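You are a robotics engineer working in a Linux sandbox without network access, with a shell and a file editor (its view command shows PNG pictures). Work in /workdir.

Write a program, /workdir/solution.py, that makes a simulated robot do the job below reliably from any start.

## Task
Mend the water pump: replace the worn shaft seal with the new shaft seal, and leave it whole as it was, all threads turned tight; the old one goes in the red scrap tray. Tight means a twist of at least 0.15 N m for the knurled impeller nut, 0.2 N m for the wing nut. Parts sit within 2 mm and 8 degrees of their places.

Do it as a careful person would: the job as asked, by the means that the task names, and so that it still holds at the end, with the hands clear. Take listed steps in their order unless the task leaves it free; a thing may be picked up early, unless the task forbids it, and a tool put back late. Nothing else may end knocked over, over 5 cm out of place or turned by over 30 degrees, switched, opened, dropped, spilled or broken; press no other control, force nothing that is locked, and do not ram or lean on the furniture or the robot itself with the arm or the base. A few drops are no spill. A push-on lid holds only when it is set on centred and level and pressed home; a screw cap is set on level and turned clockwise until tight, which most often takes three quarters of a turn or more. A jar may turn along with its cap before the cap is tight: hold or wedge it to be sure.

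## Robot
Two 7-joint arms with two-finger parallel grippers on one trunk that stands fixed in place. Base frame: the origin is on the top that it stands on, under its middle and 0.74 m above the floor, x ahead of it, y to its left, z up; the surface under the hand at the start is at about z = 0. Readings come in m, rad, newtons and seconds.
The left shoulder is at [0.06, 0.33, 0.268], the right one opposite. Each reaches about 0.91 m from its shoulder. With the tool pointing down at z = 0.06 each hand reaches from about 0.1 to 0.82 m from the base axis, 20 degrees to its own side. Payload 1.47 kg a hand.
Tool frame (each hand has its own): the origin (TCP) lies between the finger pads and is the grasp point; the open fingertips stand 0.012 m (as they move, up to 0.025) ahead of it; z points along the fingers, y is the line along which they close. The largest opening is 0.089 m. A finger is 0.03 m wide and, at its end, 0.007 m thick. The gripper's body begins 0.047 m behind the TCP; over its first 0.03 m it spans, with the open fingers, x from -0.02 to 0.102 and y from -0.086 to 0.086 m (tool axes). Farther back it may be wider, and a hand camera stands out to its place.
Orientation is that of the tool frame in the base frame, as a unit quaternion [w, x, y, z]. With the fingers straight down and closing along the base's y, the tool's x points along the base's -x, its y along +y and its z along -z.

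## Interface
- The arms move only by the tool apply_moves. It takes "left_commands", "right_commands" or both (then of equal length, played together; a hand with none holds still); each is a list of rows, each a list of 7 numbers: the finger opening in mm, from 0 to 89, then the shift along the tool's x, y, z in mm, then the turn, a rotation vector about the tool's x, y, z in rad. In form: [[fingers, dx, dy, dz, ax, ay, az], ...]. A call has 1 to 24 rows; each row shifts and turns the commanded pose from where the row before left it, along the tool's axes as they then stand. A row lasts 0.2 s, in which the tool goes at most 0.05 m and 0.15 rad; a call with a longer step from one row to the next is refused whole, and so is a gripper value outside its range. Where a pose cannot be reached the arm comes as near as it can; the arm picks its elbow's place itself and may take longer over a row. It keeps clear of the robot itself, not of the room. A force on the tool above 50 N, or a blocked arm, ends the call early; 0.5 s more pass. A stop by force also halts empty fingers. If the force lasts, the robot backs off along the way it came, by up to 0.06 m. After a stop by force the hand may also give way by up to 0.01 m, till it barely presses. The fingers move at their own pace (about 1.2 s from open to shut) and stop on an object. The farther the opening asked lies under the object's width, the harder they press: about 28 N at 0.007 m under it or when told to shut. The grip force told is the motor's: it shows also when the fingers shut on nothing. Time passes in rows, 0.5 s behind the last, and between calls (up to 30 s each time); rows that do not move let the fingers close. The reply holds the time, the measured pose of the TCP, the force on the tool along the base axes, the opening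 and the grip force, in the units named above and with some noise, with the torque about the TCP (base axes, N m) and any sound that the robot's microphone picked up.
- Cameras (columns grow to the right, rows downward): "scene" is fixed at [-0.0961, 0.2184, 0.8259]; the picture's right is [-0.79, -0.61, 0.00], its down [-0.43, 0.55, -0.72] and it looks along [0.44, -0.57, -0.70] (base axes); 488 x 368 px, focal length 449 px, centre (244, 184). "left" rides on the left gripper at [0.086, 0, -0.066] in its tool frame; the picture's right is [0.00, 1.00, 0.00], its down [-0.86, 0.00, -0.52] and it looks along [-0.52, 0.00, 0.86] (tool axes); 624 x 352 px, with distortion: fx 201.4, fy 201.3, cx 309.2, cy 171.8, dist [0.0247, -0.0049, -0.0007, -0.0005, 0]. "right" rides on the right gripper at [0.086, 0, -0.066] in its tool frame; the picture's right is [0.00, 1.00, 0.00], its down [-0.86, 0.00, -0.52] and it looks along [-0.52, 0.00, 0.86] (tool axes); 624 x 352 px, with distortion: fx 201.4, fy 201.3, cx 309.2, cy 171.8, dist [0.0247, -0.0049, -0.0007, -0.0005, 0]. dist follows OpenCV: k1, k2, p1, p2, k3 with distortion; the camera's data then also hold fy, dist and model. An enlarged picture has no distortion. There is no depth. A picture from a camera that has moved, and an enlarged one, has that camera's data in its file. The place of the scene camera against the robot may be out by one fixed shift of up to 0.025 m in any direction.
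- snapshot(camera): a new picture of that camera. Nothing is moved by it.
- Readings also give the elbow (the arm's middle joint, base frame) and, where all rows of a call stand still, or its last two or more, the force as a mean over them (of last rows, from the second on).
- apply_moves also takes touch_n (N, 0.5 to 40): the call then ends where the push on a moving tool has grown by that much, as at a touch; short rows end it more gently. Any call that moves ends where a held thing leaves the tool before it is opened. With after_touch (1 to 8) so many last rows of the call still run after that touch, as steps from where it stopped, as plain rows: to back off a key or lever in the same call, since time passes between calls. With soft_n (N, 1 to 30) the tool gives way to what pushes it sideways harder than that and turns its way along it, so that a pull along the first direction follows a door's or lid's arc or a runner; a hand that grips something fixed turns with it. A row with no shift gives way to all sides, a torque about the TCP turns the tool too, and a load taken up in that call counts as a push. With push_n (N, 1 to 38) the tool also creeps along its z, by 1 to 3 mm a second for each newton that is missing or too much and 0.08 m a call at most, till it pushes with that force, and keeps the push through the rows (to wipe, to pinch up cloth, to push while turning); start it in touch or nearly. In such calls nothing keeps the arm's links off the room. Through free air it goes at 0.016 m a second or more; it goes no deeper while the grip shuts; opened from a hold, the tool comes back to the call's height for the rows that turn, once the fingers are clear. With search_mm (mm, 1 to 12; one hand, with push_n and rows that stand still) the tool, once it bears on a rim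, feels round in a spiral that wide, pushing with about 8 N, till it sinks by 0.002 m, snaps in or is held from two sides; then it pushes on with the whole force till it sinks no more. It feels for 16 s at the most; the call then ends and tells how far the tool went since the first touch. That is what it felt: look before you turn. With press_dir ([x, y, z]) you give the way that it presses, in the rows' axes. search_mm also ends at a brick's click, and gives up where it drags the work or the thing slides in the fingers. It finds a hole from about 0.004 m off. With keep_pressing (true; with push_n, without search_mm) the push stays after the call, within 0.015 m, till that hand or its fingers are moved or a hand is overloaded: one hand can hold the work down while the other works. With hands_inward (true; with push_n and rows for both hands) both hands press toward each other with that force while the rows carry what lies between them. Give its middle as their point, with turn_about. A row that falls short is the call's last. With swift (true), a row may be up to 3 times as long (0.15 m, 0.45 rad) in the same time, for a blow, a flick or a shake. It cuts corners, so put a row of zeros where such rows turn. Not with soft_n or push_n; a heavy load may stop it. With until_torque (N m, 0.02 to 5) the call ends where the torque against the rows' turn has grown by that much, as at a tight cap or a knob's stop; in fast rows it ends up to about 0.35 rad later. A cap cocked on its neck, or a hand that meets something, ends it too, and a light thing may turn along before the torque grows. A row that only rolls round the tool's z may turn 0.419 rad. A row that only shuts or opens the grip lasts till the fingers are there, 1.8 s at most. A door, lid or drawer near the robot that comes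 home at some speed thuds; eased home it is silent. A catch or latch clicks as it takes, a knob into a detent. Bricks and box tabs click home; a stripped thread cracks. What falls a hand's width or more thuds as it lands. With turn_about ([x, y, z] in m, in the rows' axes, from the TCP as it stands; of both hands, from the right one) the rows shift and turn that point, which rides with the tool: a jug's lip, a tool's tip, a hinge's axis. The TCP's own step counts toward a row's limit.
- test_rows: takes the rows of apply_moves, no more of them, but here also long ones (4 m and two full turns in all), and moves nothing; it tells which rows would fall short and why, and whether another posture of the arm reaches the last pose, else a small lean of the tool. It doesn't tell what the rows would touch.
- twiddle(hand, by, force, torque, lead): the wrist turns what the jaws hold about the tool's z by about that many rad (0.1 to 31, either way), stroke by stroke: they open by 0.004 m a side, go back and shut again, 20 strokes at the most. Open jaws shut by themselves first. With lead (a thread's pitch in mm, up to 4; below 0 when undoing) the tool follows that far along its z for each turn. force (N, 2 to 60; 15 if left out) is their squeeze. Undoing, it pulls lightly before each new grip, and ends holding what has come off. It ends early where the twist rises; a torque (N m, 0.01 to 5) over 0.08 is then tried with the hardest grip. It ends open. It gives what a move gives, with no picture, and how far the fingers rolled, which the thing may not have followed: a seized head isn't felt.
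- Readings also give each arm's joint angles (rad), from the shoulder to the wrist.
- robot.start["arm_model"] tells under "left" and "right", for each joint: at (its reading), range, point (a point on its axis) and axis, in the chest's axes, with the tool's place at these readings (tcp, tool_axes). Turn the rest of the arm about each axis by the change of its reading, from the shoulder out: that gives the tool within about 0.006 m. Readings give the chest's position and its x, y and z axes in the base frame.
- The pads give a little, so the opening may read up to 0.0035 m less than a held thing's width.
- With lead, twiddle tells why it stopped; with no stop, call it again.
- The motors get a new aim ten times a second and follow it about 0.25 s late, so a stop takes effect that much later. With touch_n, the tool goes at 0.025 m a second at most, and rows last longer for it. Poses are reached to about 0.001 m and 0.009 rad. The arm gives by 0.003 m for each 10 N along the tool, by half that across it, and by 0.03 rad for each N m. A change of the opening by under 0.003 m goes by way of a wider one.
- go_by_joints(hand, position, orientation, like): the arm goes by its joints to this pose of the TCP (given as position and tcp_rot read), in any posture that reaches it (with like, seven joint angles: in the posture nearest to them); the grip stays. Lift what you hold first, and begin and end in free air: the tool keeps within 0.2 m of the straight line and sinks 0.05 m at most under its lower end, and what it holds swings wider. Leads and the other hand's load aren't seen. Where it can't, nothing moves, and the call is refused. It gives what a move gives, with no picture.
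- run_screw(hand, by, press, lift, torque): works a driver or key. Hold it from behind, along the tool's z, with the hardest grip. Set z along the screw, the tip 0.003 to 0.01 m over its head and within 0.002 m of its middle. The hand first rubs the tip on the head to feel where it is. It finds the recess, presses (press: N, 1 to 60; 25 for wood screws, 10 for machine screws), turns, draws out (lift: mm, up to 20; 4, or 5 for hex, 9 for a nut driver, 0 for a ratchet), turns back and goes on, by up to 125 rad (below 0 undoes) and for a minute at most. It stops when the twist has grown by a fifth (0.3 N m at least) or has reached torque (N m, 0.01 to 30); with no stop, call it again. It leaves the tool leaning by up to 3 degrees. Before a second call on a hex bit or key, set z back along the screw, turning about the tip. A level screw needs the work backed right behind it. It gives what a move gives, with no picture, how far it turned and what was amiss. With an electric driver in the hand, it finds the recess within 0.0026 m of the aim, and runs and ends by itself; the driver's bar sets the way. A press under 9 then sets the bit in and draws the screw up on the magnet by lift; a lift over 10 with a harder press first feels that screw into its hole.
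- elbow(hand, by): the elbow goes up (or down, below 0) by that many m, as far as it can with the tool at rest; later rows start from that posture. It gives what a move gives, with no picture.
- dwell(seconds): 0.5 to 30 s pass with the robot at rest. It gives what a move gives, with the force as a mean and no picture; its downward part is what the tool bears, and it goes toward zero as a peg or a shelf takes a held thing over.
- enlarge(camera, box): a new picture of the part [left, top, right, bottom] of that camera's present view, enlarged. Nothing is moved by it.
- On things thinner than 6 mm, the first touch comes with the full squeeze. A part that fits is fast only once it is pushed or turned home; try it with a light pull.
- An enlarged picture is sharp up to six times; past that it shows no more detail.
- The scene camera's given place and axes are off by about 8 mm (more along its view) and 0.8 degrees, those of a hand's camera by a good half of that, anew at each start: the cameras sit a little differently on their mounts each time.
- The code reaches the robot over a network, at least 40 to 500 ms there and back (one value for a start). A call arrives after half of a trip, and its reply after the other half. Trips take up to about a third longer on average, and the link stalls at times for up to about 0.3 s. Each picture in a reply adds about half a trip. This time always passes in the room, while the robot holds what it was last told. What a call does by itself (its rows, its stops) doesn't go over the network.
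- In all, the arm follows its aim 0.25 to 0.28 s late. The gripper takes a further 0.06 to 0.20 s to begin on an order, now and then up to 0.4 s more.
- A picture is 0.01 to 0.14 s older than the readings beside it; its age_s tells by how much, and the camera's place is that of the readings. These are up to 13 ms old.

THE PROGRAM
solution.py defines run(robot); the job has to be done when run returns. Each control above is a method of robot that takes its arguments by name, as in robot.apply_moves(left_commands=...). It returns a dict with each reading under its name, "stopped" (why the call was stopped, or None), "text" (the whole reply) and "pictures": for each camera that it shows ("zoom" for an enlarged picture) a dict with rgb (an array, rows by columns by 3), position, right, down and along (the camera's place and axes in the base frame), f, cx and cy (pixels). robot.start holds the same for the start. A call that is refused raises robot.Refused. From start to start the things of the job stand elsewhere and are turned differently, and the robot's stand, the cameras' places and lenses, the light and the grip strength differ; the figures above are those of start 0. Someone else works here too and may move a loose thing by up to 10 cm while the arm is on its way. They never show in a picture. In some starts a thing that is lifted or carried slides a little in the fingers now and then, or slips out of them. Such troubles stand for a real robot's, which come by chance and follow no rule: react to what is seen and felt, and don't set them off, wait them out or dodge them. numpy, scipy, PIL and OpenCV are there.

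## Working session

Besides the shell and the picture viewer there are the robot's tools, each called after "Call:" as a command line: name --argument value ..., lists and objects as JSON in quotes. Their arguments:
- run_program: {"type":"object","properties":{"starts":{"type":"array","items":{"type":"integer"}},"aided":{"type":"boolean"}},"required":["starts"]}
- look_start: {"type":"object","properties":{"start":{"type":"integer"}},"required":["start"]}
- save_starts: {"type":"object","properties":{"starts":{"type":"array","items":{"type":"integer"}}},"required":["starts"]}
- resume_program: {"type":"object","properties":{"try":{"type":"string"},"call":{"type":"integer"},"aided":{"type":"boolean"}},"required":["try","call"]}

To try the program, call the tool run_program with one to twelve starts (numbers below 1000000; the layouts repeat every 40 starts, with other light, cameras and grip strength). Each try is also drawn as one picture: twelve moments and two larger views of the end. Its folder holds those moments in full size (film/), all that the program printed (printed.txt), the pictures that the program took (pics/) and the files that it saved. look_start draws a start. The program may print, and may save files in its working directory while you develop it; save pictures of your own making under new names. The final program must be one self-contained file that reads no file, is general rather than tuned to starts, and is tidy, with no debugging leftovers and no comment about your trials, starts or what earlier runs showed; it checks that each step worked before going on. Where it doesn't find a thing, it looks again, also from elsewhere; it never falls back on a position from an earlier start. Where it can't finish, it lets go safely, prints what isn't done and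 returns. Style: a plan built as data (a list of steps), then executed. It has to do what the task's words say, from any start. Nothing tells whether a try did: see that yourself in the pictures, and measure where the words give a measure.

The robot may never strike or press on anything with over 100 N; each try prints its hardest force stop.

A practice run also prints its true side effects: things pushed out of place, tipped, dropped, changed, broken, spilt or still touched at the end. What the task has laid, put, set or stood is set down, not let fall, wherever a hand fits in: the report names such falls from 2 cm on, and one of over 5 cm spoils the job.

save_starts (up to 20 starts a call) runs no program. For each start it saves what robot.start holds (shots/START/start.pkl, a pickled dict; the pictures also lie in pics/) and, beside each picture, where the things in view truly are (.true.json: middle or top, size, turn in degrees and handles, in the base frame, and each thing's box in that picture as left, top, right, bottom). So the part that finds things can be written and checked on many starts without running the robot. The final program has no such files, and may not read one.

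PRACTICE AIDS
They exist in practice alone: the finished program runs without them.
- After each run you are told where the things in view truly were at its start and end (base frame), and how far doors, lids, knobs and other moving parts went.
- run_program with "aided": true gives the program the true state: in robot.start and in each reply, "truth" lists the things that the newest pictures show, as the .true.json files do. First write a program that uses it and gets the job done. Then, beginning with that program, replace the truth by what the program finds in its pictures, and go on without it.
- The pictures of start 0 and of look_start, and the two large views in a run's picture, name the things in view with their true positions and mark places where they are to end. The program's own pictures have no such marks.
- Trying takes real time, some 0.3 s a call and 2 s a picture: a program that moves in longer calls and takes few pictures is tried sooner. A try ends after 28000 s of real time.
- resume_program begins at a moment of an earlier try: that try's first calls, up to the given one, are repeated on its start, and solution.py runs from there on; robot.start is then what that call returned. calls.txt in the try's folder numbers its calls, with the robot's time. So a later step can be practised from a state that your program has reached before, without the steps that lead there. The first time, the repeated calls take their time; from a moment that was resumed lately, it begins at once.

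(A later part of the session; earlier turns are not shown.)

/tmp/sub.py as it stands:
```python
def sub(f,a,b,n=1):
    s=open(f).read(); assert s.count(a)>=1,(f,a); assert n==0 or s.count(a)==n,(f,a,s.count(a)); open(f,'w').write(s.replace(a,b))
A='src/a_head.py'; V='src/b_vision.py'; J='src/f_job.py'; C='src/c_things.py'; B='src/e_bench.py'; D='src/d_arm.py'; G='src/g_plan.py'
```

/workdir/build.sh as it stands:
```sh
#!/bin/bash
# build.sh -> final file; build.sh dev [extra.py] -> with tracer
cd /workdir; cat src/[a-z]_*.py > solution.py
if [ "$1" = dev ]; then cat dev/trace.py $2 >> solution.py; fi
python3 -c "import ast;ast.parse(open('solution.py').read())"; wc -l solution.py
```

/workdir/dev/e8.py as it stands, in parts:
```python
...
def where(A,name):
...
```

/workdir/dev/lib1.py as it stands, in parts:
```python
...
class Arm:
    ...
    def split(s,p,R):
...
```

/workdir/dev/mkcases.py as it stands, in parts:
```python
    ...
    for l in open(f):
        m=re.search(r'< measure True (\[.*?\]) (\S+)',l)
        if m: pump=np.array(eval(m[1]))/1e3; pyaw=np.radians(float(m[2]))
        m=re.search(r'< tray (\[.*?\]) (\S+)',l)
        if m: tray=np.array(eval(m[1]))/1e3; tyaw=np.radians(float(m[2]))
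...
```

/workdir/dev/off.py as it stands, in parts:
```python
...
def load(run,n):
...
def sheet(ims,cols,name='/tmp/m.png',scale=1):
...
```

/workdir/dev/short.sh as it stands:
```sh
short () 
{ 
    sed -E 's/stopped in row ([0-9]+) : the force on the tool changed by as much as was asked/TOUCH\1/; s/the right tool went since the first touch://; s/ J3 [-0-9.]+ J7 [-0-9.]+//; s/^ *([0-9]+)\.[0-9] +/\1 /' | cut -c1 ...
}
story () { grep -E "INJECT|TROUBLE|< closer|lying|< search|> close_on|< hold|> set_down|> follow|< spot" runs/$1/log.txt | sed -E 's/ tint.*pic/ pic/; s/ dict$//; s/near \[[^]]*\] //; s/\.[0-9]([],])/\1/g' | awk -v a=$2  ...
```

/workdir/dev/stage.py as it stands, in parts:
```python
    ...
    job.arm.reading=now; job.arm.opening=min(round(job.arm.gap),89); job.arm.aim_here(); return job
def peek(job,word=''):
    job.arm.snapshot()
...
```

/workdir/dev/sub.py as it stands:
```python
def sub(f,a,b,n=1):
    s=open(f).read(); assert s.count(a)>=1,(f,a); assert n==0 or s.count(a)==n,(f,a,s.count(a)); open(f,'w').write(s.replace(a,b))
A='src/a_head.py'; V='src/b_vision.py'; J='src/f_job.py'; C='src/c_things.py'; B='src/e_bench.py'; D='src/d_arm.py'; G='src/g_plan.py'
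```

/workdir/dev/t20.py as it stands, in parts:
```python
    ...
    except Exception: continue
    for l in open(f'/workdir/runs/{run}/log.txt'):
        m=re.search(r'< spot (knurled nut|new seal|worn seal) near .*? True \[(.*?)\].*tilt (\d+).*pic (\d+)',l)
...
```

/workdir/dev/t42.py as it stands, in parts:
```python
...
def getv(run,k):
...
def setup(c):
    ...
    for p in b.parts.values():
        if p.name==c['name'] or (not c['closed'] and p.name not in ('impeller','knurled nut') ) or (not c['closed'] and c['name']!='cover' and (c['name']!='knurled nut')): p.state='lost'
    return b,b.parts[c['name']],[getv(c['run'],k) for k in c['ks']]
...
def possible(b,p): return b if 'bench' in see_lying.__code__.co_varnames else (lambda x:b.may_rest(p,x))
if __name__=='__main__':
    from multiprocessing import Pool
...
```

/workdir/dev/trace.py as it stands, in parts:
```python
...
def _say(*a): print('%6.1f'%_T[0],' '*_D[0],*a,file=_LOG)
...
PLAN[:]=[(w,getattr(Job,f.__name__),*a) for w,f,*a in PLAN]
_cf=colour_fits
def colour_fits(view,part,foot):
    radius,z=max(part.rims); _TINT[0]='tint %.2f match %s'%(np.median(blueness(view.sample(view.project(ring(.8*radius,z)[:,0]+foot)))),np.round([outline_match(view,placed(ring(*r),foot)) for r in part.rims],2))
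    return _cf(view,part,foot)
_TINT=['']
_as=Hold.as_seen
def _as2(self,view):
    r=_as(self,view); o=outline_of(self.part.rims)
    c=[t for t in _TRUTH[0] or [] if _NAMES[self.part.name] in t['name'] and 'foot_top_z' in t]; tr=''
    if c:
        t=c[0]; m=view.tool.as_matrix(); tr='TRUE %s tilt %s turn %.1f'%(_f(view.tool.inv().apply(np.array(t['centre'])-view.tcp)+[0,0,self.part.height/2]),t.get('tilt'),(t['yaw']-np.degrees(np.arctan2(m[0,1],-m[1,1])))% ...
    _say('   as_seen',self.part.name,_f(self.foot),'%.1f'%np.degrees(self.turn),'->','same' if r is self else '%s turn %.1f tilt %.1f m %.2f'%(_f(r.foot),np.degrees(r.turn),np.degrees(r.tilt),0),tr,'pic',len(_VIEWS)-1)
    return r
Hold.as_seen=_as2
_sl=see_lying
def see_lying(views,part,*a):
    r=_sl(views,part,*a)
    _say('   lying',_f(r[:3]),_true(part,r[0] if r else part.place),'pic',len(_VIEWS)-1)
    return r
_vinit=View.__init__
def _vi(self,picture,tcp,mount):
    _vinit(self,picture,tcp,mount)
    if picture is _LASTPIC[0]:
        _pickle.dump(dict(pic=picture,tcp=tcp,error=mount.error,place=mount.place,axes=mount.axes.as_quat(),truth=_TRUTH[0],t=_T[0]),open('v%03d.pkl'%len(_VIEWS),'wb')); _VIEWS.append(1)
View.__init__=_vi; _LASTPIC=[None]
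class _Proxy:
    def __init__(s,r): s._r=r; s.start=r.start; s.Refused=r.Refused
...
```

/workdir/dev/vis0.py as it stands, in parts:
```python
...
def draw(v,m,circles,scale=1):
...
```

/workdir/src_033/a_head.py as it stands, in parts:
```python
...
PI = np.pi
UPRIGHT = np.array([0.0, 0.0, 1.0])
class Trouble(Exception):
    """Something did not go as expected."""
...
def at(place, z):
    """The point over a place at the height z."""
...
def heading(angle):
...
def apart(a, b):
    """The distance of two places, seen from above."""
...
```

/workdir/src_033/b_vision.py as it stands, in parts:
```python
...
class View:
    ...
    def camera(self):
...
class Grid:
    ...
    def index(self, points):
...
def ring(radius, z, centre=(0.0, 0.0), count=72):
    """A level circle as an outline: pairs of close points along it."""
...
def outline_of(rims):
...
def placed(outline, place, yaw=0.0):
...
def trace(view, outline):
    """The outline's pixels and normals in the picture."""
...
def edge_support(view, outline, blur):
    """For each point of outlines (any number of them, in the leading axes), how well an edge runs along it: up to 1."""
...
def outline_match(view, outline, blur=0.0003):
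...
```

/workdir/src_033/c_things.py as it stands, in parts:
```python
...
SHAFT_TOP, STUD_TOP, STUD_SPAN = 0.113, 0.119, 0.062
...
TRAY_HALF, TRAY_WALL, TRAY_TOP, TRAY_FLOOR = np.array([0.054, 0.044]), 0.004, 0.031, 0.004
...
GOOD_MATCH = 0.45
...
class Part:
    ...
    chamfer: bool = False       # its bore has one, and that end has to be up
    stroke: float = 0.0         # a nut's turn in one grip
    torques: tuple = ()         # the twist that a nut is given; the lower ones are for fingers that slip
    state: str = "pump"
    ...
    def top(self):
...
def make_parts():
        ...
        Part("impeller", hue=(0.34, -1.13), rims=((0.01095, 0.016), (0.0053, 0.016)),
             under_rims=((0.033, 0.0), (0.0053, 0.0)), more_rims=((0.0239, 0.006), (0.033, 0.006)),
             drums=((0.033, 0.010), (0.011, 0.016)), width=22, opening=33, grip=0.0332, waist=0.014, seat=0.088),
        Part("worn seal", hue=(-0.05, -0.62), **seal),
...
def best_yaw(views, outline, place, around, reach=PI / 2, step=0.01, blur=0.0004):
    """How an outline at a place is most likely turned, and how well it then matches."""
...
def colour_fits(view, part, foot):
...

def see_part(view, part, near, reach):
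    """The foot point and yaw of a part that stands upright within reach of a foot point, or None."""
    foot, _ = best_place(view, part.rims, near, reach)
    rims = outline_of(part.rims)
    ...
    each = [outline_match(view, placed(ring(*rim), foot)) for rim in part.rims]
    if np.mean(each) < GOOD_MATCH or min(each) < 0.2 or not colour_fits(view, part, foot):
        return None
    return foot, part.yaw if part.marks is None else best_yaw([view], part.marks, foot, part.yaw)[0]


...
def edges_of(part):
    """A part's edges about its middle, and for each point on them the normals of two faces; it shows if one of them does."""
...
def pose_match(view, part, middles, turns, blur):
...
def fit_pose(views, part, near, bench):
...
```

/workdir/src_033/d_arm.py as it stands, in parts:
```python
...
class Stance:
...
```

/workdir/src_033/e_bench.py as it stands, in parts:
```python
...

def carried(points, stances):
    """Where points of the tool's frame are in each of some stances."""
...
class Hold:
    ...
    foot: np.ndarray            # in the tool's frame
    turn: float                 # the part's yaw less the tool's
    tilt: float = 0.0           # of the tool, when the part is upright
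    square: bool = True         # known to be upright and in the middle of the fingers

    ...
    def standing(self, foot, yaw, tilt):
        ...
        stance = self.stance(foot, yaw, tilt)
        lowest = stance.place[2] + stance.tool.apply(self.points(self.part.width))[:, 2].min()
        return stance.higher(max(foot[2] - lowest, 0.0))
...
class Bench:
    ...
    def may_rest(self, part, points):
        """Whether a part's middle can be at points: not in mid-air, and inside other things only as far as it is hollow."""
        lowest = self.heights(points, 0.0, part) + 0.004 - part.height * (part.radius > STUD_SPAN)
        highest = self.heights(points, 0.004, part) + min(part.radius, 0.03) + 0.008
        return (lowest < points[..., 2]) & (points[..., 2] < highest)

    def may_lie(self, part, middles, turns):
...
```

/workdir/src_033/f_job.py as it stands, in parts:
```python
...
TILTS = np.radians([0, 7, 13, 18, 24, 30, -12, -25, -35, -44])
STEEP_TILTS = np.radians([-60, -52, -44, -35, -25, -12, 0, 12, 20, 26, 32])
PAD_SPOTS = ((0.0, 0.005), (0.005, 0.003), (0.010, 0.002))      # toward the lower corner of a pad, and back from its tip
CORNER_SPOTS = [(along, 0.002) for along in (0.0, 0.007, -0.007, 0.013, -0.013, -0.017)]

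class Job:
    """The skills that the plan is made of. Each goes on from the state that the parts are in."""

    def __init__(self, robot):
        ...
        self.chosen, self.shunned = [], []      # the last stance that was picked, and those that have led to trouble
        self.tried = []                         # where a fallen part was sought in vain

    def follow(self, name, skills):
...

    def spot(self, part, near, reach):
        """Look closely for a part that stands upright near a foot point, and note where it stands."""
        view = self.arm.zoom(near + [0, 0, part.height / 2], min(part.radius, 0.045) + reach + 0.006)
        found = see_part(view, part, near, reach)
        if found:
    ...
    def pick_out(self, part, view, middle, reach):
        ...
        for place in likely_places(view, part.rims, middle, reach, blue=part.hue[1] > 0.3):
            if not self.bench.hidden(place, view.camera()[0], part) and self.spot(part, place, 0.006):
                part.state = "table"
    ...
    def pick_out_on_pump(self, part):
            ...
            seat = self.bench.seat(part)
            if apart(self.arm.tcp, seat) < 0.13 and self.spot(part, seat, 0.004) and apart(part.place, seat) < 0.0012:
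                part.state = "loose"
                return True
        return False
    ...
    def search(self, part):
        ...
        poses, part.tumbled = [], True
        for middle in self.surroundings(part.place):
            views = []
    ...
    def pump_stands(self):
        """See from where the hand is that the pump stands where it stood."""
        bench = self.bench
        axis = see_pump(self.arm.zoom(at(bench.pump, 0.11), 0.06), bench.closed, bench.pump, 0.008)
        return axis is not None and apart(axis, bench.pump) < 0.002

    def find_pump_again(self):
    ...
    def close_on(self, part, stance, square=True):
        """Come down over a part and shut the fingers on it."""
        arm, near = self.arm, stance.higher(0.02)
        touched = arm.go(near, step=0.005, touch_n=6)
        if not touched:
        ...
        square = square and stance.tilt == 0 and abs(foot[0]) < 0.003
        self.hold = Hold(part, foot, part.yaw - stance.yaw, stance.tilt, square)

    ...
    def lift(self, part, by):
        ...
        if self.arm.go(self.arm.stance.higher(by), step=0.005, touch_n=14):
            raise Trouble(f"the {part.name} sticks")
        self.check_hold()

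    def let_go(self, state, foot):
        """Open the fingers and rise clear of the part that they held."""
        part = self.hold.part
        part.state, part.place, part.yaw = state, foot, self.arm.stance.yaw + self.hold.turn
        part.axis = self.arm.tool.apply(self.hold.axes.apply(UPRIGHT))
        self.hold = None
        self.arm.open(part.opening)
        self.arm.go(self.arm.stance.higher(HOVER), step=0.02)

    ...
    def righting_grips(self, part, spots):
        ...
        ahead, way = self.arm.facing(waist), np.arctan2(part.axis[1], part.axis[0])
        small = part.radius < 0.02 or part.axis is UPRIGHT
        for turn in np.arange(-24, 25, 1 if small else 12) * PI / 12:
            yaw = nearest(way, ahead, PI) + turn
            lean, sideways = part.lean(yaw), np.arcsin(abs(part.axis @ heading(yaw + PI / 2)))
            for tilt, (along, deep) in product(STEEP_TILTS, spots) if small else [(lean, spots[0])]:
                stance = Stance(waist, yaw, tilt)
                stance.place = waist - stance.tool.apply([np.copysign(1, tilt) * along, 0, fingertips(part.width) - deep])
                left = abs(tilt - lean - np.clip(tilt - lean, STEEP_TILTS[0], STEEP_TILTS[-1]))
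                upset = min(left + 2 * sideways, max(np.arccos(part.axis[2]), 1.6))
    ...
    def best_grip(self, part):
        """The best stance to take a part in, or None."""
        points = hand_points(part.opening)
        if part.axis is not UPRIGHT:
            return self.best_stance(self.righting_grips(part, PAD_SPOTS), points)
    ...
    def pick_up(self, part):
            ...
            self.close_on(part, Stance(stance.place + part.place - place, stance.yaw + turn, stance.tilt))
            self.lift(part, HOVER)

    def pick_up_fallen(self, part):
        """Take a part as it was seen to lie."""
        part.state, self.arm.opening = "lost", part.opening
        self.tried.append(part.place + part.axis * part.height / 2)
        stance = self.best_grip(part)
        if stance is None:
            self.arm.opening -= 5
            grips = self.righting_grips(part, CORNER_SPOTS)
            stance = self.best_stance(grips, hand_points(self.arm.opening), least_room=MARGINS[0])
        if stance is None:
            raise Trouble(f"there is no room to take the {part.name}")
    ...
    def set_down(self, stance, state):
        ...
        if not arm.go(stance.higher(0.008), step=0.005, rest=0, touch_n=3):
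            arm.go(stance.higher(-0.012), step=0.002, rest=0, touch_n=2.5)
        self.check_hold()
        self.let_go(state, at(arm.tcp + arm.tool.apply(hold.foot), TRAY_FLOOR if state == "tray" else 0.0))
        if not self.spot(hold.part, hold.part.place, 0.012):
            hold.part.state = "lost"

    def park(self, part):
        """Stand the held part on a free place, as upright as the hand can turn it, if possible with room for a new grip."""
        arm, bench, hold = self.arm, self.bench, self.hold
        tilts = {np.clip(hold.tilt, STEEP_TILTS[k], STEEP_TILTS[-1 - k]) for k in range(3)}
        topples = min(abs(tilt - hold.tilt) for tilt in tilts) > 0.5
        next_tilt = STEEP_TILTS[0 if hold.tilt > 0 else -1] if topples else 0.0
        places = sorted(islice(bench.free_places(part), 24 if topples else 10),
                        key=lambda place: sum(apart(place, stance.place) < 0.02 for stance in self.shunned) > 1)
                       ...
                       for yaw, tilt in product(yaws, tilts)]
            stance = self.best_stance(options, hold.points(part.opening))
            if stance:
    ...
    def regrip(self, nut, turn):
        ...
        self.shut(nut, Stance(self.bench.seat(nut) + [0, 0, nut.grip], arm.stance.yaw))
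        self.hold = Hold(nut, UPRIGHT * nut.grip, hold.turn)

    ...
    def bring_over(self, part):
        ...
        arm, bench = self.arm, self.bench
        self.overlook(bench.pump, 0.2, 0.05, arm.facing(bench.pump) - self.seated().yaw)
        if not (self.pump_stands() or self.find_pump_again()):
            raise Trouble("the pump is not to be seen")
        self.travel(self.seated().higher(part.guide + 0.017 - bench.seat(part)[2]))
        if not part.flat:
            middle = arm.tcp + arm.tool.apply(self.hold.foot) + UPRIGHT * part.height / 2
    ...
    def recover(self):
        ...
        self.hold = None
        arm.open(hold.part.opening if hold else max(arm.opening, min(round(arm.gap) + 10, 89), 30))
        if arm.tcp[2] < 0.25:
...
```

```bash
cd /workdir && cat > /tmp/e1.py <<'EOF'
exec(open('dev/sub.py').read())
# ---- seeing
sub(C,'''def see_part(view, part, near, reach):
    """The foot point and yaw of a part that stands upright within reach of a foot point, or None."""
''','''def upside_down(view, part, foot):
    """Whether a rim that belongs lower down shows level with the part's top."""
    return any(outline_match(view, placed(ring(radius, part.height), foot))
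               > outline_match(view, placed(ring(radius, z), foot)) + 0.1 for radius, z in part.more_rims[:1])


def see_part(view, part, near, reach, unsure):
    """The foot point and yaw of a part that stands upright within reach of a foot point, or None.

    Where it is unsure what stands there, the colour and the marks have to fit as well as the rims.
    """
''')
sub(C,'''    if np.mean(each) < GOOD_MATCH or min(each) < 0.2 or not colour_fits(view, part, foot):
        return None
    return foot, part.yaw if part.marks is None else best_yaw([view], part.marks, foot, part.yaw)[0]
''','''    if np.mean(each) < GOOD_MATCH or min(each) < 0.2 or upside_down(view, part, foot):
        return None
    yaw, marked = (part.yaw, 1.0) if part.marks is None else best_yaw([view], part.marks, foot, part.yaw)
    return None if unsure and (marked < 0.18 or not colour_fits(view, part, foot)) else (foot, yaw)
''')
sub(C,'''under_rims=((0.033, 0.0), (0.0053, 0.0)), more_rims=((0.0239, 0.006), (0.033, 0.006)),
             drums=((0.033, 0.010), (0.011, 0.016)), width=22, opening=33, grip=0.0332, waist=0.014, seat=0.088),''',
'''under_rims=((0.033, 0.0), (0.0239, 0.0), (0.011, 0.0), (0.0053, 0.0)),
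             more_rims=((0.0239, 0.006), (0.033, 0.006)), drums=((0.033, 0.010), (0.011, 0.016)),
             width=22, opening=33, grip=0.0332, waist=0.014, seat=0.088, by_rim=dict(width=66, opening=78, waist=0.003)),''')
sub(C,'''    stroke: float = 0.0         # a nut's turn in one grip
''','''    by_rim: dict = None         # its width, opening and waist for a grip across its rim
    stroke: float = 0.0         # a nut's turn in one grip
''')
sub(J,'''    def spot(self, part, near, reach):''','''    def spot(self, part, near, reach, unsure=False):''')
sub(J,'see_part(view, part, near, reach)','see_part(view, part, near, reach, unsure)')
sub(J,'self.spot(part, place, 0.006):','self.spot(part, place, 0.006, unsure=True):')
sub(J,'''            if apart(self.arm.tcp, seat) < 0.13 and self.spot(part, seat, 0.004) and apart(part.place, seat) < 0.0012:
                part.state = "loose"
''','''            seen = apart(self.arm.tcp, seat) < 0.13 and self.spot(part, seat, 0.004, unsure=True)
            if seen and apart(part.place, seat) < 0.0012:
                part.state = "loose"
''')
sub(B,'''        """Whether a part's middle can be at points: not in mid-air, and inside other things only as far as it is hollow."""
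        lowest = self.heights(points, 0.0, part) + 0.004 - part.height * (part.radius > STUD_SPAN)
        highest = self.heights(points, 0.004, part) + min(part.radius, 0.03) + 0.008
        return (lowest < points[..., 2]) & (points[..., 2] < highest)
''','''        """Whether a part's middle can be at points.

        It is not in mid-air, inside other things only as far as it is hollow, and high up only on the pump's body.
        """
        x, y, z = np.moveaxis(placed(points - self.pump, 0.0, -self.pump_yaw), -1, 0)
        bearing = np.minimum(self.heights(points, 0.004, part), np.where((x < 0.05) & (np.hypot(x, y) < 0.08), 1, TRAY_TOP))
        lowest = self.heights(points, 0.0, part) + 0.004 - part.height * (part.radius > STUD_SPAN)
        return (lowest < z) & (z < bearing + min(part.radius, 0.03) + 0.008)
''')
# ---- search stays round the place where the part was lost
sub(J,'''        self.tried = []                         # where a fallen part was sought in vain
''','''        self.lost_at, self.tried = {}, []       # where a part was lost, and where it has since been reached for in vain
''')
sub(J,'for middle in self.surroundings(part.place):','for middle in self.surroundings(self.lost_at.setdefault(part, part.place)):')
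sub(J,'''            raise Trouble(f"the {part.name} sticks")
        self.check_hold()
''','''            raise Trouble(f"the {part.name} sticks")
        self.check_hold()
        self.lost_at, self.tried = {}, []
''')
sub(J,'''        self.lift(part, HOVER)
        self.tried.clear()
''','''        self.lift(part, HOVER)
''')
# ---- what the closing fingers sweep
sub(B,'''def carried(points, stances):''','''def closing_points(opening, width):
    """Points of the hand, and of the way that its fingertips go as they shut on a width."""
    swept = box_points((-0.015, 0.015), (width / 2000, opening / 2000), [fingertips(opening)] * 2, 0.005)
    return np.concatenate([hand_points(opening), swept, swept * [1, -1, 1]])


def carried(points, stances):''')
sub(J,'''        points = hand_points(part.opening)
        if part.axis is not UPRIGHT:''','''        points = closing_points(part.opening, part.width)
        if part.axis is not UPRIGHT:''')
# ---- the grip across a rim
sub(B,'''    turn: float                 # the part's yaw less the tool's
''','''    turn: float                 # the part's yaw less the tool's
    opening: float              # at which the fingers let it go
''')
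sub(B,'stance.tool.apply(self.points(self.part.width))','stance.tool.apply(self.points(self.opening - 10))')
sub(J,'''        arm, near = self.arm, stance.higher(0.02)
''','''        arm, opening, near = self.arm, self.arm.opening, stance.higher(0.02)
''')
sub(J,'Hold(part, foot, part.yaw - stance.yaw, stance.tilt, square)','Hold(part, foot, part.yaw - stance.yaw, opening, stance.tilt, square)')
sub(J,'Hold(nut, UPRIGHT * nut.grip, hold.turn)','Hold(nut, UPRIGHT * nut.grip, hold.turn, nut.opening)')
sub(J,'''        part = self.hold.part
        part.state, part.place, part.yaw = state, foot, self.arm.stance.yaw + self.hold.turn
        part.axis = self.arm.tool.apply(self.hold.axes.apply(UPRIGHT))
        self.hold = None
        self.arm.open(part.opening)
''','''        hold, part, self.hold = self.hold, self.hold.part, None
        part.state, part.place, part.yaw = state, foot, self.arm.stance.yaw + hold.turn
        part.axis = self.arm.tool.apply(hold.axes.apply(UPRIGHT))
        self.arm.open(hold.opening)
''')
sub(J,'hold.points(part.opening)','hold.points(hold.opening)',2)
sub(J,'arm.open(hold.part.opening if hold','arm.open(hold.opening if hold')
sub(J,'''STEEP_TILTS = np.radians([-60, -52, -44, -35, -25, -12, 0, 12, 20, 26, 32])
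''','''STEEP_TILTS = np.radians([-72, -66, -60, -52, -44, -35, -25, -12, 0, 12, 20, 26, 32, 38, 44])
''')
sub(J,'''class Job:
''','''def steep_tilts(part):
    """The tilts that the hand can have with a part near the table: the steepest only by a rim, which keeps it higher."""
    return STEEP_TILTS if part.by_rim else STEEP_TILTS[2:-2]


class Job:
''')
sub(J,'''        small = part.radius < 0.02 or part.axis is UPRIGHT
        for turn in np.arange(-24, 25, 1 if small else 12) * PI / 12:''','''        tilts, by_neck = steep_tilts(part), part.width < 1500 * part.radius and not part.flat and part.axis is not UPRIGHT
        for turn in np.arange(-24, 25, 12 if by_neck else 1) * PI / 12:''')
sub(J,'in product(STEEP_TILTS, spots) if small else [(lean, spots[0])]:','in [(lean, spots[0])] if by_neck else product(tilts, spots):')
sub(J,'np.clip(tilt - lean, STEEP_TILTS[0], STEEP_TILTS[-1])','np.clip(tilt - lean, tilts[0], tilts[-1])')
sub(J,'''        part.state, self.arm.opening = "lost", part.opening
        self.tried.append(part.place + part.axis * part.height / 2)
        stance = self.best_grip(part)
        if stance is None:
            self.arm.opening -= 5
            grips = self.righting_grips(part, CORNER_SPOTS)
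            stance = self.best_stance(grips, hand_points(self.arm.opening), least_room=MARGINS[0])
''','''        part.state = "lost"
        self.tried.append(part.place + part.axis * part.height / 2)
        lying = replace(part, **part.by_rim) if part.by_rim and part.axis[2] < 0.5 else part
        self.arm.opening, stance = lying.opening, self.best_grip(lying)
        if stance is None:
            self.arm.opening -= 5
            points = closing_points(self.arm.opening, lying.width)
            stance = self.best_stance(self.righting_grips(lying, CORNER_SPOTS), points, least_room=MARGINS[0])
''')
sub(J,'''        arm, bench, hold = self.arm, self.bench, self.hold
        tilts = {np.clip(hold.tilt, STEEP_TILTS[k], STEEP_TILTS[-1 - k]) for k in range(3)}
''','''        arm, bench, hold, steep = self.arm, self.bench, self.hold, steep_tilts(part)
        tilts = {np.clip(hold.tilt, steep[k], steep[-1 - k]) for k in range(3)}
''')
sub(J,'next_tilt = STEEP_TILTS[0 if hold.tilt > 0 else -1] if topples else 0.0','next_tilt = steep[0 if hold.tilt > 0 else -1] if topples and not part.by_rim else 0.0')
# ---- early contact
sub(J,'''            arm.go(stance.higher(-0.012), step=0.002, rest=0, touch_n=2.5)
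        self.check_hold()
''','''            arm.go(stance.higher(-0.012), step=0.002, rest=0, touch_n=2.5)
        elif hold.square:
            hold.square = False
            self.bench.bare[self.bench.grid.index(stance.place)] = False
            raise Trouble(f"something is in the way under the {hold.part.name}")
        self.check_hold()
''')
# ---- straight to the seat
sub(J,'''        """See from where the hand is that the pump stands where it stood."""
        bench = self.bench
        axis = see_pump(self.arm.zoom(at(bench.pump, 0.11), 0.06), bench.closed, bench.pump, 0.008)
        return axis is not None and apart(axis, bench.pump) < 0.002
''','''        """See from just over the pump, where the hand hides most of it, that it stands where it stood."""
        bench = self.bench
        view, rims = self.arm.zoom(at(bench.pump, 0.11), 0.06), outline_of(pump_rims(bench.closed))
        return np.mean(edge_support(view, placed(rims, bench.pump), 0.0005) > 0.5) > 0.15
''')
sub(J,'''        self.overlook(bench.pump, 0.2, 0.05, arm.facing(bench.pump) - self.seated().yaw)
        if not (self.pump_stands() or self.find_pump_again()):
            raise Trouble("the pump is not to be seen")
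        self.travel(self.seated().higher(part.guide + 0.017 - bench.seat(part)[2]))
''','''        over = part.guide + 0.017 - bench.seat(part)[2]
        self.travel(self.seated().higher(over))
        if not self.pump_stands():
            if not self.find_pump_again():
                raise Trouble("the pump is not to be seen")
            self.travel(self.seated().higher(over))
''')
EOF
python3 /tmp/e1.py && ./build.sh && python3 dev/lint.py; grep -n "by_neck" src/f_job.py
```

```text
1805 solution.py
unknown attrs set()
357:        tilts, by_neck = steep_tilts(part), part.width < 1500 * part.radius and not part.flat and part.axis is not UPRIGHT
358:        for turn in np.arange(-24, 25, 12 if by_neck else 1) * PI / 12:
361:            for tilt, (along, deep) in [(lean, spots[0])] if by_neck else product(tilts, spots):
```

```bash
cd /workdir && cat > /tmp/e2.py <<'EOF'
exec(open('dev/sub.py').read())
sub(J,'''        tilts, by_neck = steep_tilts(part), part.width < 1500 * part.radius and not part.flat and part.axis is not UPRIGHT
''','''        tilts, by_neck = steep_tilts(part), part.radius - part.width / 2000 > 0.02 and part.axis is not UPRIGHT
''')
T='dev/trace.py'
sub(T,"_cf=colour_fits\n","""_cf=colour_fits
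def save_job(job,name):
    b=job.bench
    _pickle.dump(dict(start=job.arm.robot.start,error=job.arm.mount.error,bench={k:getattr(b,k) for k in ('pump','pump_yaw','tray','tray_yaw','bare','others')},
      parts={n:{k:getattr(p,k) for k in ('state','place','yaw','rise','tumbled')} for n,p in b.parts.items()}),open(name,'wb'))
def load_job(robot,name):
    d=_pickle.load(open(name,'rb')); now=robot.start; robot.start=d['start']; job=Job(robot)
    job.arm.mount.error=d['error']; vars(job.bench).update(d['bench'])
    for n,v in d['parts'].items(): vars(job.bench.parts[n]).update(v)
    job.arm.reading=now; job.arm.opening=min(round(job.arm.gap),89); job.arm.aim_here(); return job
_st=Job.straighten
def _st2(self):
    if not self.hold and any(p.state=='lost' for p in self.bench.parts.values()): save_job(self,'job%d.pkl'%_N[0]); _say('SAVED',_N[0])
    return _st(self)
Job.straighten=_st2
_es=edge_support
def _ps(self):
    global edge_support
    def es(view,o,blur):
        sh=[np.mean(_es(view,o+r*heading(a),blur)>.5) for r in (.002,.004,.008,.015,.03) for a in np.arange(12)*PI/6]
        r=_es(view,o,blur); _say('   STANDS',self.hold.part.name,'%.2f'%np.mean(r>.5),np.round(np.reshape(sh,(5,12)).max(1),2),'pic',len(_VIEWS)-1); return r
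    edge_support=es
    try: return _ps0(self)
    finally: edge_support=_es
_ps0=Job.pump_stands; Job.pump_stands=_ps
""")
s=open('dev/stage.py').read(); open('dev/stage.py','w').write('\n'+s[s.index('def peek'):])
EOF
python3 /tmp/e2.py; . dev/short.sh; for r in 72 76 48 101; do echo == $r; grep -E "< closer" runs/033_start$r/log.txt | short 150 | tail -4; done
```

```text
== 72
== 76
424 < closer 0.87 [195.0, -24.6, 107.2] tilt 3 TRUE [195.0, -24.0, 108.0] foot 102 yaw -26.0 tilt 0 pic 31
590 < closer 0.84 [216.8, -81.0, 80.3] tilt 175 TRUE [217.0, -81.0, 82.0] foot 76 yaw 92.0 tilt 0 pic 49
== 48
973 < closer 0.27 [308.4, 110.6, 34.6] tilt 90 TRUE [308.0, 110.0, 33.0] foot -1 yaw -146.0 tilt 90 pic 123
1012 < closer 0.24 [308.4, 110.8, 34.2] tilt 89 TRUE [308.0, 110.0, 33.0] foot -1 yaw -146.0 tilt 90 pic 133
1124 < closer 0.26 [308.4, 110.7, 33.0] tilt 91 TRUE [308.0, 110.0, 33.0] foot -1 yaw -146.0 tilt 90 pic 151
1263 < closer 0.26 [308.2, 110.6, 33.9] tilt 90 TRUE [308.0, 110.0, 33.0] foot -1 yaw -146.0 tilt 90 pic 173
== 101
776 < closer 0.33 [254.3, -112.9, 109.2] tilt 167 TRUE [256.0, -111.0, 118.0] foot 100 yaw -88.0 tilt 15 pic 90
866 < closer 0.32 [254.6, -114.0, 106.5] tilt 165 TRUE [256.0, -111.0, 118.0] foot 100 yaw -88.0 tilt 15 pic 108
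881 < closer 0.32 [255.2, -113.7, 108.4] tilt 166 TRUE [256.0, -111.0, 118.0] foot 100 yaw -88.0 tilt 15 pic 111
972 < closer 0.33 [254.4, -113.0, 109.4] tilt 167 TRUE [256.0, -111.0, 118.0] foot 100 yaw -88.0 tilt 15 pic 129
```

```bash
cd /workdir && cat > dev/t45.py <<'EOF'
exec(open('/workdir/dev/t42.py').read().split("if __name__")[0])
import re
def bench_of(run):
    b=Bench([np.array([.06,-.33,0]),np.array([.06,.33,0])])
    for l in open(f'/workdir/runs/{run}/log.txt'):
        m=re.search(r'< measure True (\[.*?\]) (\S+)',l)
        if m: b.pump=np.array(eval(m[1]))/1e3; b.pump_yaw=np.radians(float(m[2]))
        m=re.search(r'< tray (\[.*?\]) (\S+)',l)
        if m: b.tray=np.array(eval(m[1]))/1e3; b.tray_yaw=np.radians(float(m[2]))
    for p in b.parts.values(): p.state='lost'
    return b
def overlay(v,p,mid,turn):
    e,f=edges_of(p); m=turn.as_matrix(); vis=((f@(m.T@(v.camera()[0]-mid)))>0).any(-1)
    return draw(v,(e@m.T+mid)[vis])
if __name__=='__main__':
  ims=[]
  for run,k,c in (('033_start48',123,(308,110,33)),('033_start101',90,(256,-111,114))):
    b=bench_of(run); p=b.parts['impeller']; V=[getv(run,j) for j in range(k-2,k+1)]
    m,mid,turn=fit_pose(V,p,np.array(c)/1e3,b); print(run,round(m,2),mid*1e3,np.degrees(np.arccos(turn.as_matrix()[2,2])),[pose_match(v,p,mid[None],turn.as_matrix()[None],.0005).round(2) for v in V])
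    ims+=[overlay(v,p,mid,turn)[:,100:524] for v in V]
  sheet(ims,3)
EOF
OMP_NUM_THREADS=1 python3 dev/t45.py
```

```text
033_start48 0.43 [308.42 110.4   34.76] 89.29113493999122 [array([0.41]), array([0.54]), array([0.37])]
033_start101 0.64 [ 255.54 -111.5   116.6 ] 16.154292418621264 [array([0.55]), array([0.63]), array([0.74])]
```

View /tmp/m.png

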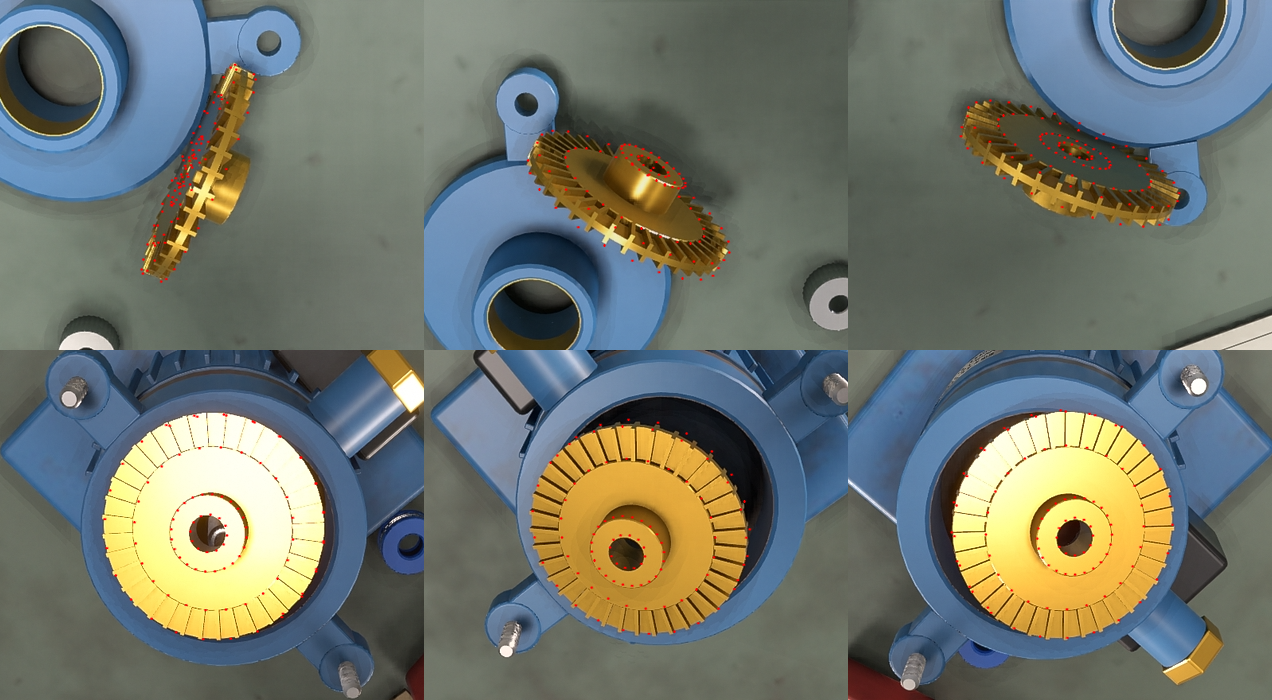

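```bash
cd /workdir && . dev/short.sh; for r in 72 76; do echo == $r; grep -E "< spot impeller.*True.*tilt 1[0-9][0-9]" runs/033_start$r/log.txt | sed 's/near.*True//' | short 150 | head -4; done
cat > dev/t46.py <<'EOF'
exec(open('/workdir/dev/t45.py').read().split("if __name__")[0])
ims=[]
for run in ('033_start72','033_start76'):
    L=[l for l in open(f'/workdir/runs/{run}/log.txt') if re.search(r'< spot impeller.*True.*tilt 1\d\d',l)]
    ks=[int(l.split('pic')[1]) for l in L][:3]; c=np.array(eval(re.search(r'TRUE (\[.*?\])',L[0])[1]))/1e3
    b=bench_of(run); p=b.parts['impeller']; V=[getv(run,j) for j in ks]
    m,mid,turn=fit_pose(V[:2],p,c,b); print(run,round(m,2),mid*1e3,c,np.degrees(np.arccos(turn.as_matrix()[2,2])),[see_part(v,p,at(c,0.),.006,False) for v in V])
    ims+=[overlay(v,p,mid,turn)[:,100:524] for v in V[:2]]
sheet(ims,4,scale=.7)
EOF
OMP_NUM_THREADS=1 python3 dev/t46.py
```

```text
== 72
454 < spot impeller  [94.2, -69.2, 0.0] yaw 45.0 TRUE [94.0, -69.0, 8.0] foot 0 yaw 33.0 tilt 180 tint -1.19 match [0.75 0.95] pic 24
558 < spot impeller  [94.5, -69.8, 0.0] yaw 45.0 TRUE [94.0, -69.0, 8.0] foot 0 yaw 33.0 tilt 180 tint -1.40 match [0.45 0.9 ] pic 34
576 < spot impeller  [93.9, -69.5, 0.0] yaw 45.0 TRUE [94.0, -69.0, 8.0] foot 0 yaw 33.0 tilt 180 tint -1.27 match [0.69 0.92] pic 35
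589 < spot impeller  [94.0, -68.7, 0.0] yaw 45.0 TRUE [94.0, -69.0, 8.0] foot 0 yaw 33.0 tilt 180 tint -1.20 match [0.78 0.95] pic 36
== 76
691 < spot impeller  [87.1, -45.5, 0.0] yaw 5.6 TRUE [87.0, -46.0, 8.0] foot 0 yaw -120.0 tilt 180 tint -1.05 match [0.65 0.93] pic 61
697 < spot impeller  [86.8, -45.9, 0.0] yaw 5.6 TRUE [87.0, -46.0, 8.0] foot 0 yaw -120.0 tilt 180 tint -1.05 match [0.58 0.92] pic 62
710 < spot impeller  [87.3, -45.6, 0.0] yaw 5.6 TRUE [87.0, -46.0, 8.0] foot 0 yaw -120.0 tilt 180 tint -1.04 match [0.73 0.94] pic 63
721 < spot impeller  [87.3, -45.6, 0.0] yaw 5.6 TRUE [87.0, -45.0, 8.0] foot 0 yaw -120.0 tilt 180 tint -0.90 match [0.71 0.91] pic 64Traceback (most recent call last):
  File "/workdir/dev/t46.py", line 1, in <module>
    exec(open('/workdir/dev/t45.py').read().split("if __name__")[0])
    ~~~~^^^^^^^^^^^^^^^^^^^^^^^^^^^^^^^^^^^^^^^^^^^^^^^^^^^^^^^^^^^^
  File "<string>", line 1
    exec(open('/workdir/dev/t42.py').read().split("
                                                  ^
SyntaxError: unterminated string literal (detected at line 1)
```

View /tmp/m.png

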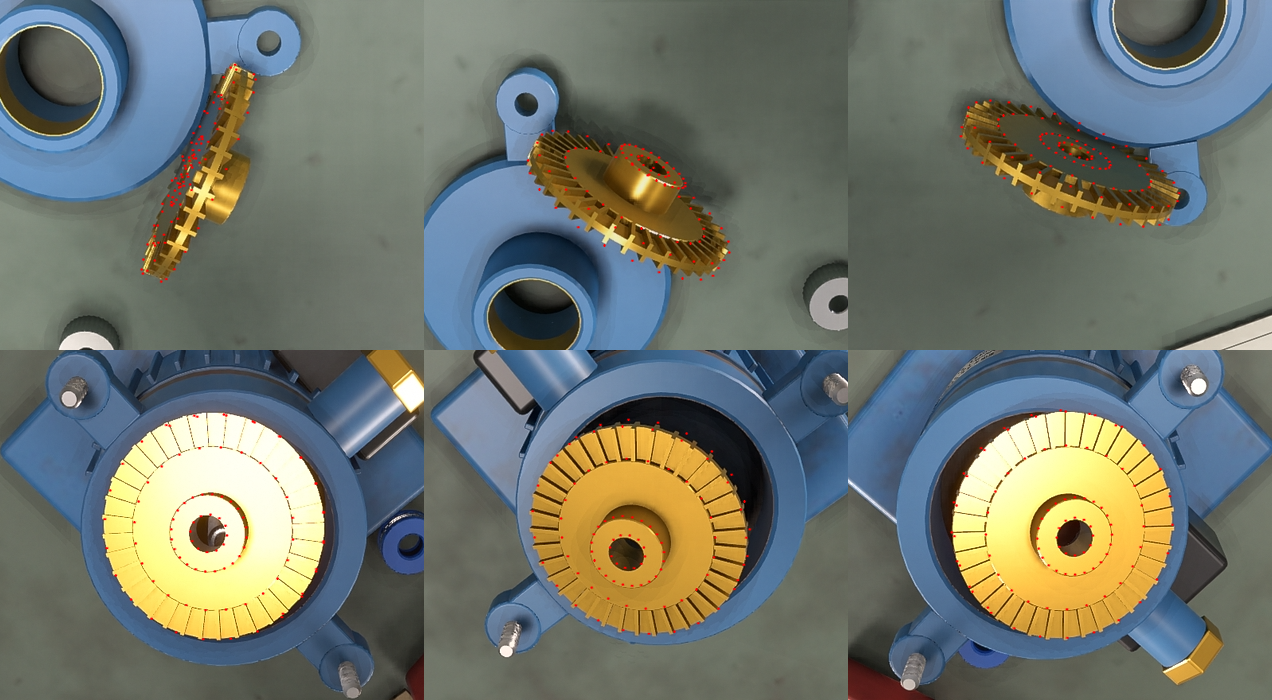

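```bash
cd /workdir && sed -i '1s/split("if __name__")/split("\\nif __name__")/' dev/t46.py && OMP_NUM_THREADS=1 python3 dev/t46.py && python3 -c "
import cv2;i=cv2.imread('/tmp/m.png');print(i.shape)"
```

```text
033_start72 0.59 [ 93.45 -69.18   6.09] [ 0.09 -0.07  0.01] 177.95198289432614 [None, None, None]
033_start76 0.62 [ 87.1  -45.63   6.98] [ 0.09 -0.05  0.01] 178.6195645606222 [None, None, None]
(245, 1187, 3)
```

View /tmp/m.png

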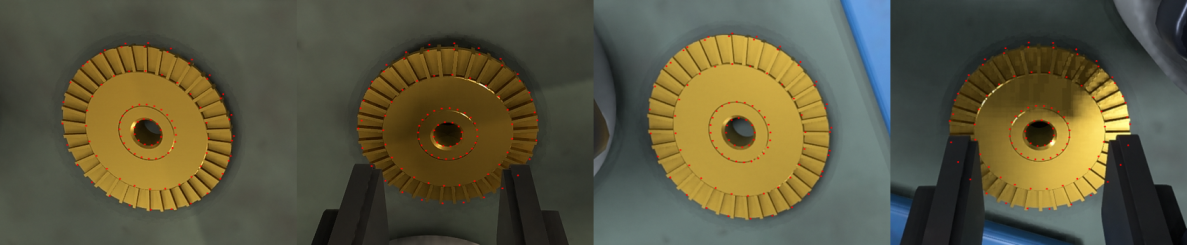

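```bash
cd /workdir && ./build.sh dev dev/drops3.py
```

```text
1952 solution.py
```

Call:
run_program --starts '[72,76]' --aided true

```text
start 72: the program ran to its end; ended at 790 s after 492 calls; force stops 0; side effects: none; picture: runs/034_start72/film.png
truly, at the start (base frame, m): new shaft seal middle [0.153, -0.2, 0.006], turned -61.0 degrees; pump cover middle [0.253, -0.17, 0.116], turned -90.0 degrees; knurled impeller nut middle [0.253, -0.17, 0.11], turned -90.0 degrees; wing nut middle [0.253, -0.108, 0.12], turned -90.0 degrees; wing nut middle [0.253, -0.232, 0.12], turned -90.0 degrees; red scrap tray top [0.313, -0.374, 0.004], turned 29.0 degrees; leaflet middle [0.558, -0.184, 0.133], turned -99.0 degrees; water pump body middle [0.258, -0.17, 0.06], turned -90.0 degrees; creased slot liner middle [0.337, -0.592, 0.039], turned -90.0 degrees; scrap tray middle [0.313, -0.374, 0.016], turned 29.0 degrees; creased slot liner middle [0.291, -0.592, 0.039], turned -90.0 degrees; creased slot liner middle [0.337, -0.648, 0.039], turned -90.0 degrees; creased slot liner middle [0.245, -0.592, 0.039], turned -90.0 degrees; creased slot liner middle [0.291, -0.648, 0.039], turned -90.0 degrees; creased slot liner middle [0.245, -0.648, 0.039], turned -90.0 degrees; liner rack middle [0.268, -0.62, 0.015], turned -90.0 degrees
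truly, at the end (base frame, m): new shaft seal middle [0.253, -0.17, 0.082], turned -60.0 degrees; brass impeller middle [0.276, -0.088, 0.016], turned -45.0 degrees; pump cover middle [0.141, 0.124, 0.02], turned -11.0 degrees; knurled impeller nut middle [0.28, -0.036, 0.006], turned -13.0 degrees; wing nut middle [0.321, -0.014, 0.01], turned -170.0 degrees; wing nut middle [0.337, -0.06, 0.01], turned 47.0 degrees; worn shaft seal middle [0.315, -0.376, 0.01], turned -151.0 degrees; red scrap tray top [0.313, -0.374, 0.004], turned 29.0 degrees; water pump body middle [0.257, -0.17, 0.06], turned -90.0 degrees; leaflet middle [0.558, -0.184, 0.133], turned -99.0 degrees; seal card middle [0.213, -0.34, 0.002], turned -90.0 degrees; scrap tray middle [0.313, -0.374, 0.016], turned 29.0 degrees; fuse cover middle [0.238, 0.225, 0.015], turned -90.0 degrees; three-eared end shield middle [0.347, 0.285, 0.014], turned -90.0 degrees; small wound stator middle [0.233, 0.315, 0.019], turned -90.0 degrees; ventilator frame middle [0.293, 0.47, 0.033], turned -90.0 degrees
Trouble: the impeller has left the fingers.
Trouble: the hand met something over the impeller.
Trouble: the hand met something over the impeller.
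Trouble: the impeller does not get to its place.
Trouble: the hand met something over the impeller.
Trouble: the hand met something over the impeller.
Trouble: the impeller does not get to its place.
Not done: fit the impeller; screw the knurled nut on tight; fit the cover; screw the first wing nut on tight; screw the second wing nut on tight; take the hand clear.

start 76: the program ran to its end; ended at 2167 s after 1071 calls; force stops 0; side effects: pm seal on the floor; picture: runs/034_start76/film.png
truly, at the start (base frame, m): new shaft seal middle [0.297, -0.1, 0.006], turned -80.0 degrees; pump cover middle [0.203, -0.07, 0.116], turned -90.0 degrees; knurled impeller nut middle [0.203, -0.07, 0.11], turned -90.0 degrees; wing nut middle [0.203, -0.008, 0.12], turned -90.0 degrees; wing nut middle [0.203, -0.132, 0.12], turned -90.0 degrees; red scrap tray top [0.259, -0.211, 0.004], turned -93.0 degrees; leaflet middle [0.468, 0.037, 0.133], turned -85.0 degrees; scrap tray middle [0.259, -0.211, 0.016], turned -93.0 degrees; creased slot liner middle [0.287, -0.492, 0.039], turned -90.0 degrees; water pump body middle [0.208, -0.07, 0.06], turned -90.0 degrees; creased slot liner middle [0.241, -0.492, 0.039], turned -90.0 degrees; creased slot liner middle [0.195, -0.492, 0.039], turned -90.0 degrees; creased slot liner middle [0.287, -0.548, 0.039], turned -90.0 degrees; seal card middle [0.163, -0.24, 0.002], turned -90.0 degrees; creased slot liner middle [0.241, -0.548, 0.039], turned -90.0 degrees; creased slot liner middle [0.195, -0.548, 0.039], turned -90.0 degrees
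truly, at the end (base frame, m): new shaft seal middle [-0.322, 0.595, -0.734], turned 148.0 degrees; brass impeller middle [0.363, -0.321, 0.008], turned -88.0 degrees; pump cover middle [0.138, 0.205, 0.02], turned -18.0 degrees; worn shaft seal middle [0.261, -0.209, 0.01], turned -98.0 degrees; red scrap tray top [0.259, -0.211, 0.004], turned -93.0 degrees; water pump body middle [0.207, -0.07, 0.06], turned -90.0 degrees; scrap tray middle [0.259, -0.211, 0.016], turned -93.0 degrees; seal card middle [0.163, -0.24, 0.002], turned -90.0 degrees; leaflet middle [0.468, 0.037, 0.133], turned -85.0 degrees; creased slot liner middle [0.241, -0.492, 0.039], turned -90.0 degrees; creased slot liner middle [0.287, -0.492, 0.039], turned -90.0 degrees; creased slot liner middle [0.195, -0.492, 0.039], turned -90.0 degrees; three-eared end shield middle [0.297, 0.385, 0.014], turned -90.0 degrees; creased slot liner middle [0.149, -0.492, 0.039], turned -90.0 degrees; leaflet middle [0.576, 0.57, 0.133], turned -90.0 degrees; ventilator frame middle [0.243, 0.57, 0.033], turned -90.0 degrees
Trouble: stopped in row 8 (right hand): the held thing left the tool; the commanded pose is now the measured one.
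Trouble: the knurled nut has left the fingers.
Trouble: the new seal has left the fingers.
Trouble: there is no room to take the new seal.
Trouble: the new seal is not to be seen.
Trouble: the new seal is not to be seen.
Trouble: the new seal is not to be seen.
Trouble: the new seal is not to be seen.
Not done: fit the new seal; fit the impeller; screw the knurled nut on tight; fit the cover; screw the first wing nut on tight; screw the second wing nut on tight; take the hand clear.
```

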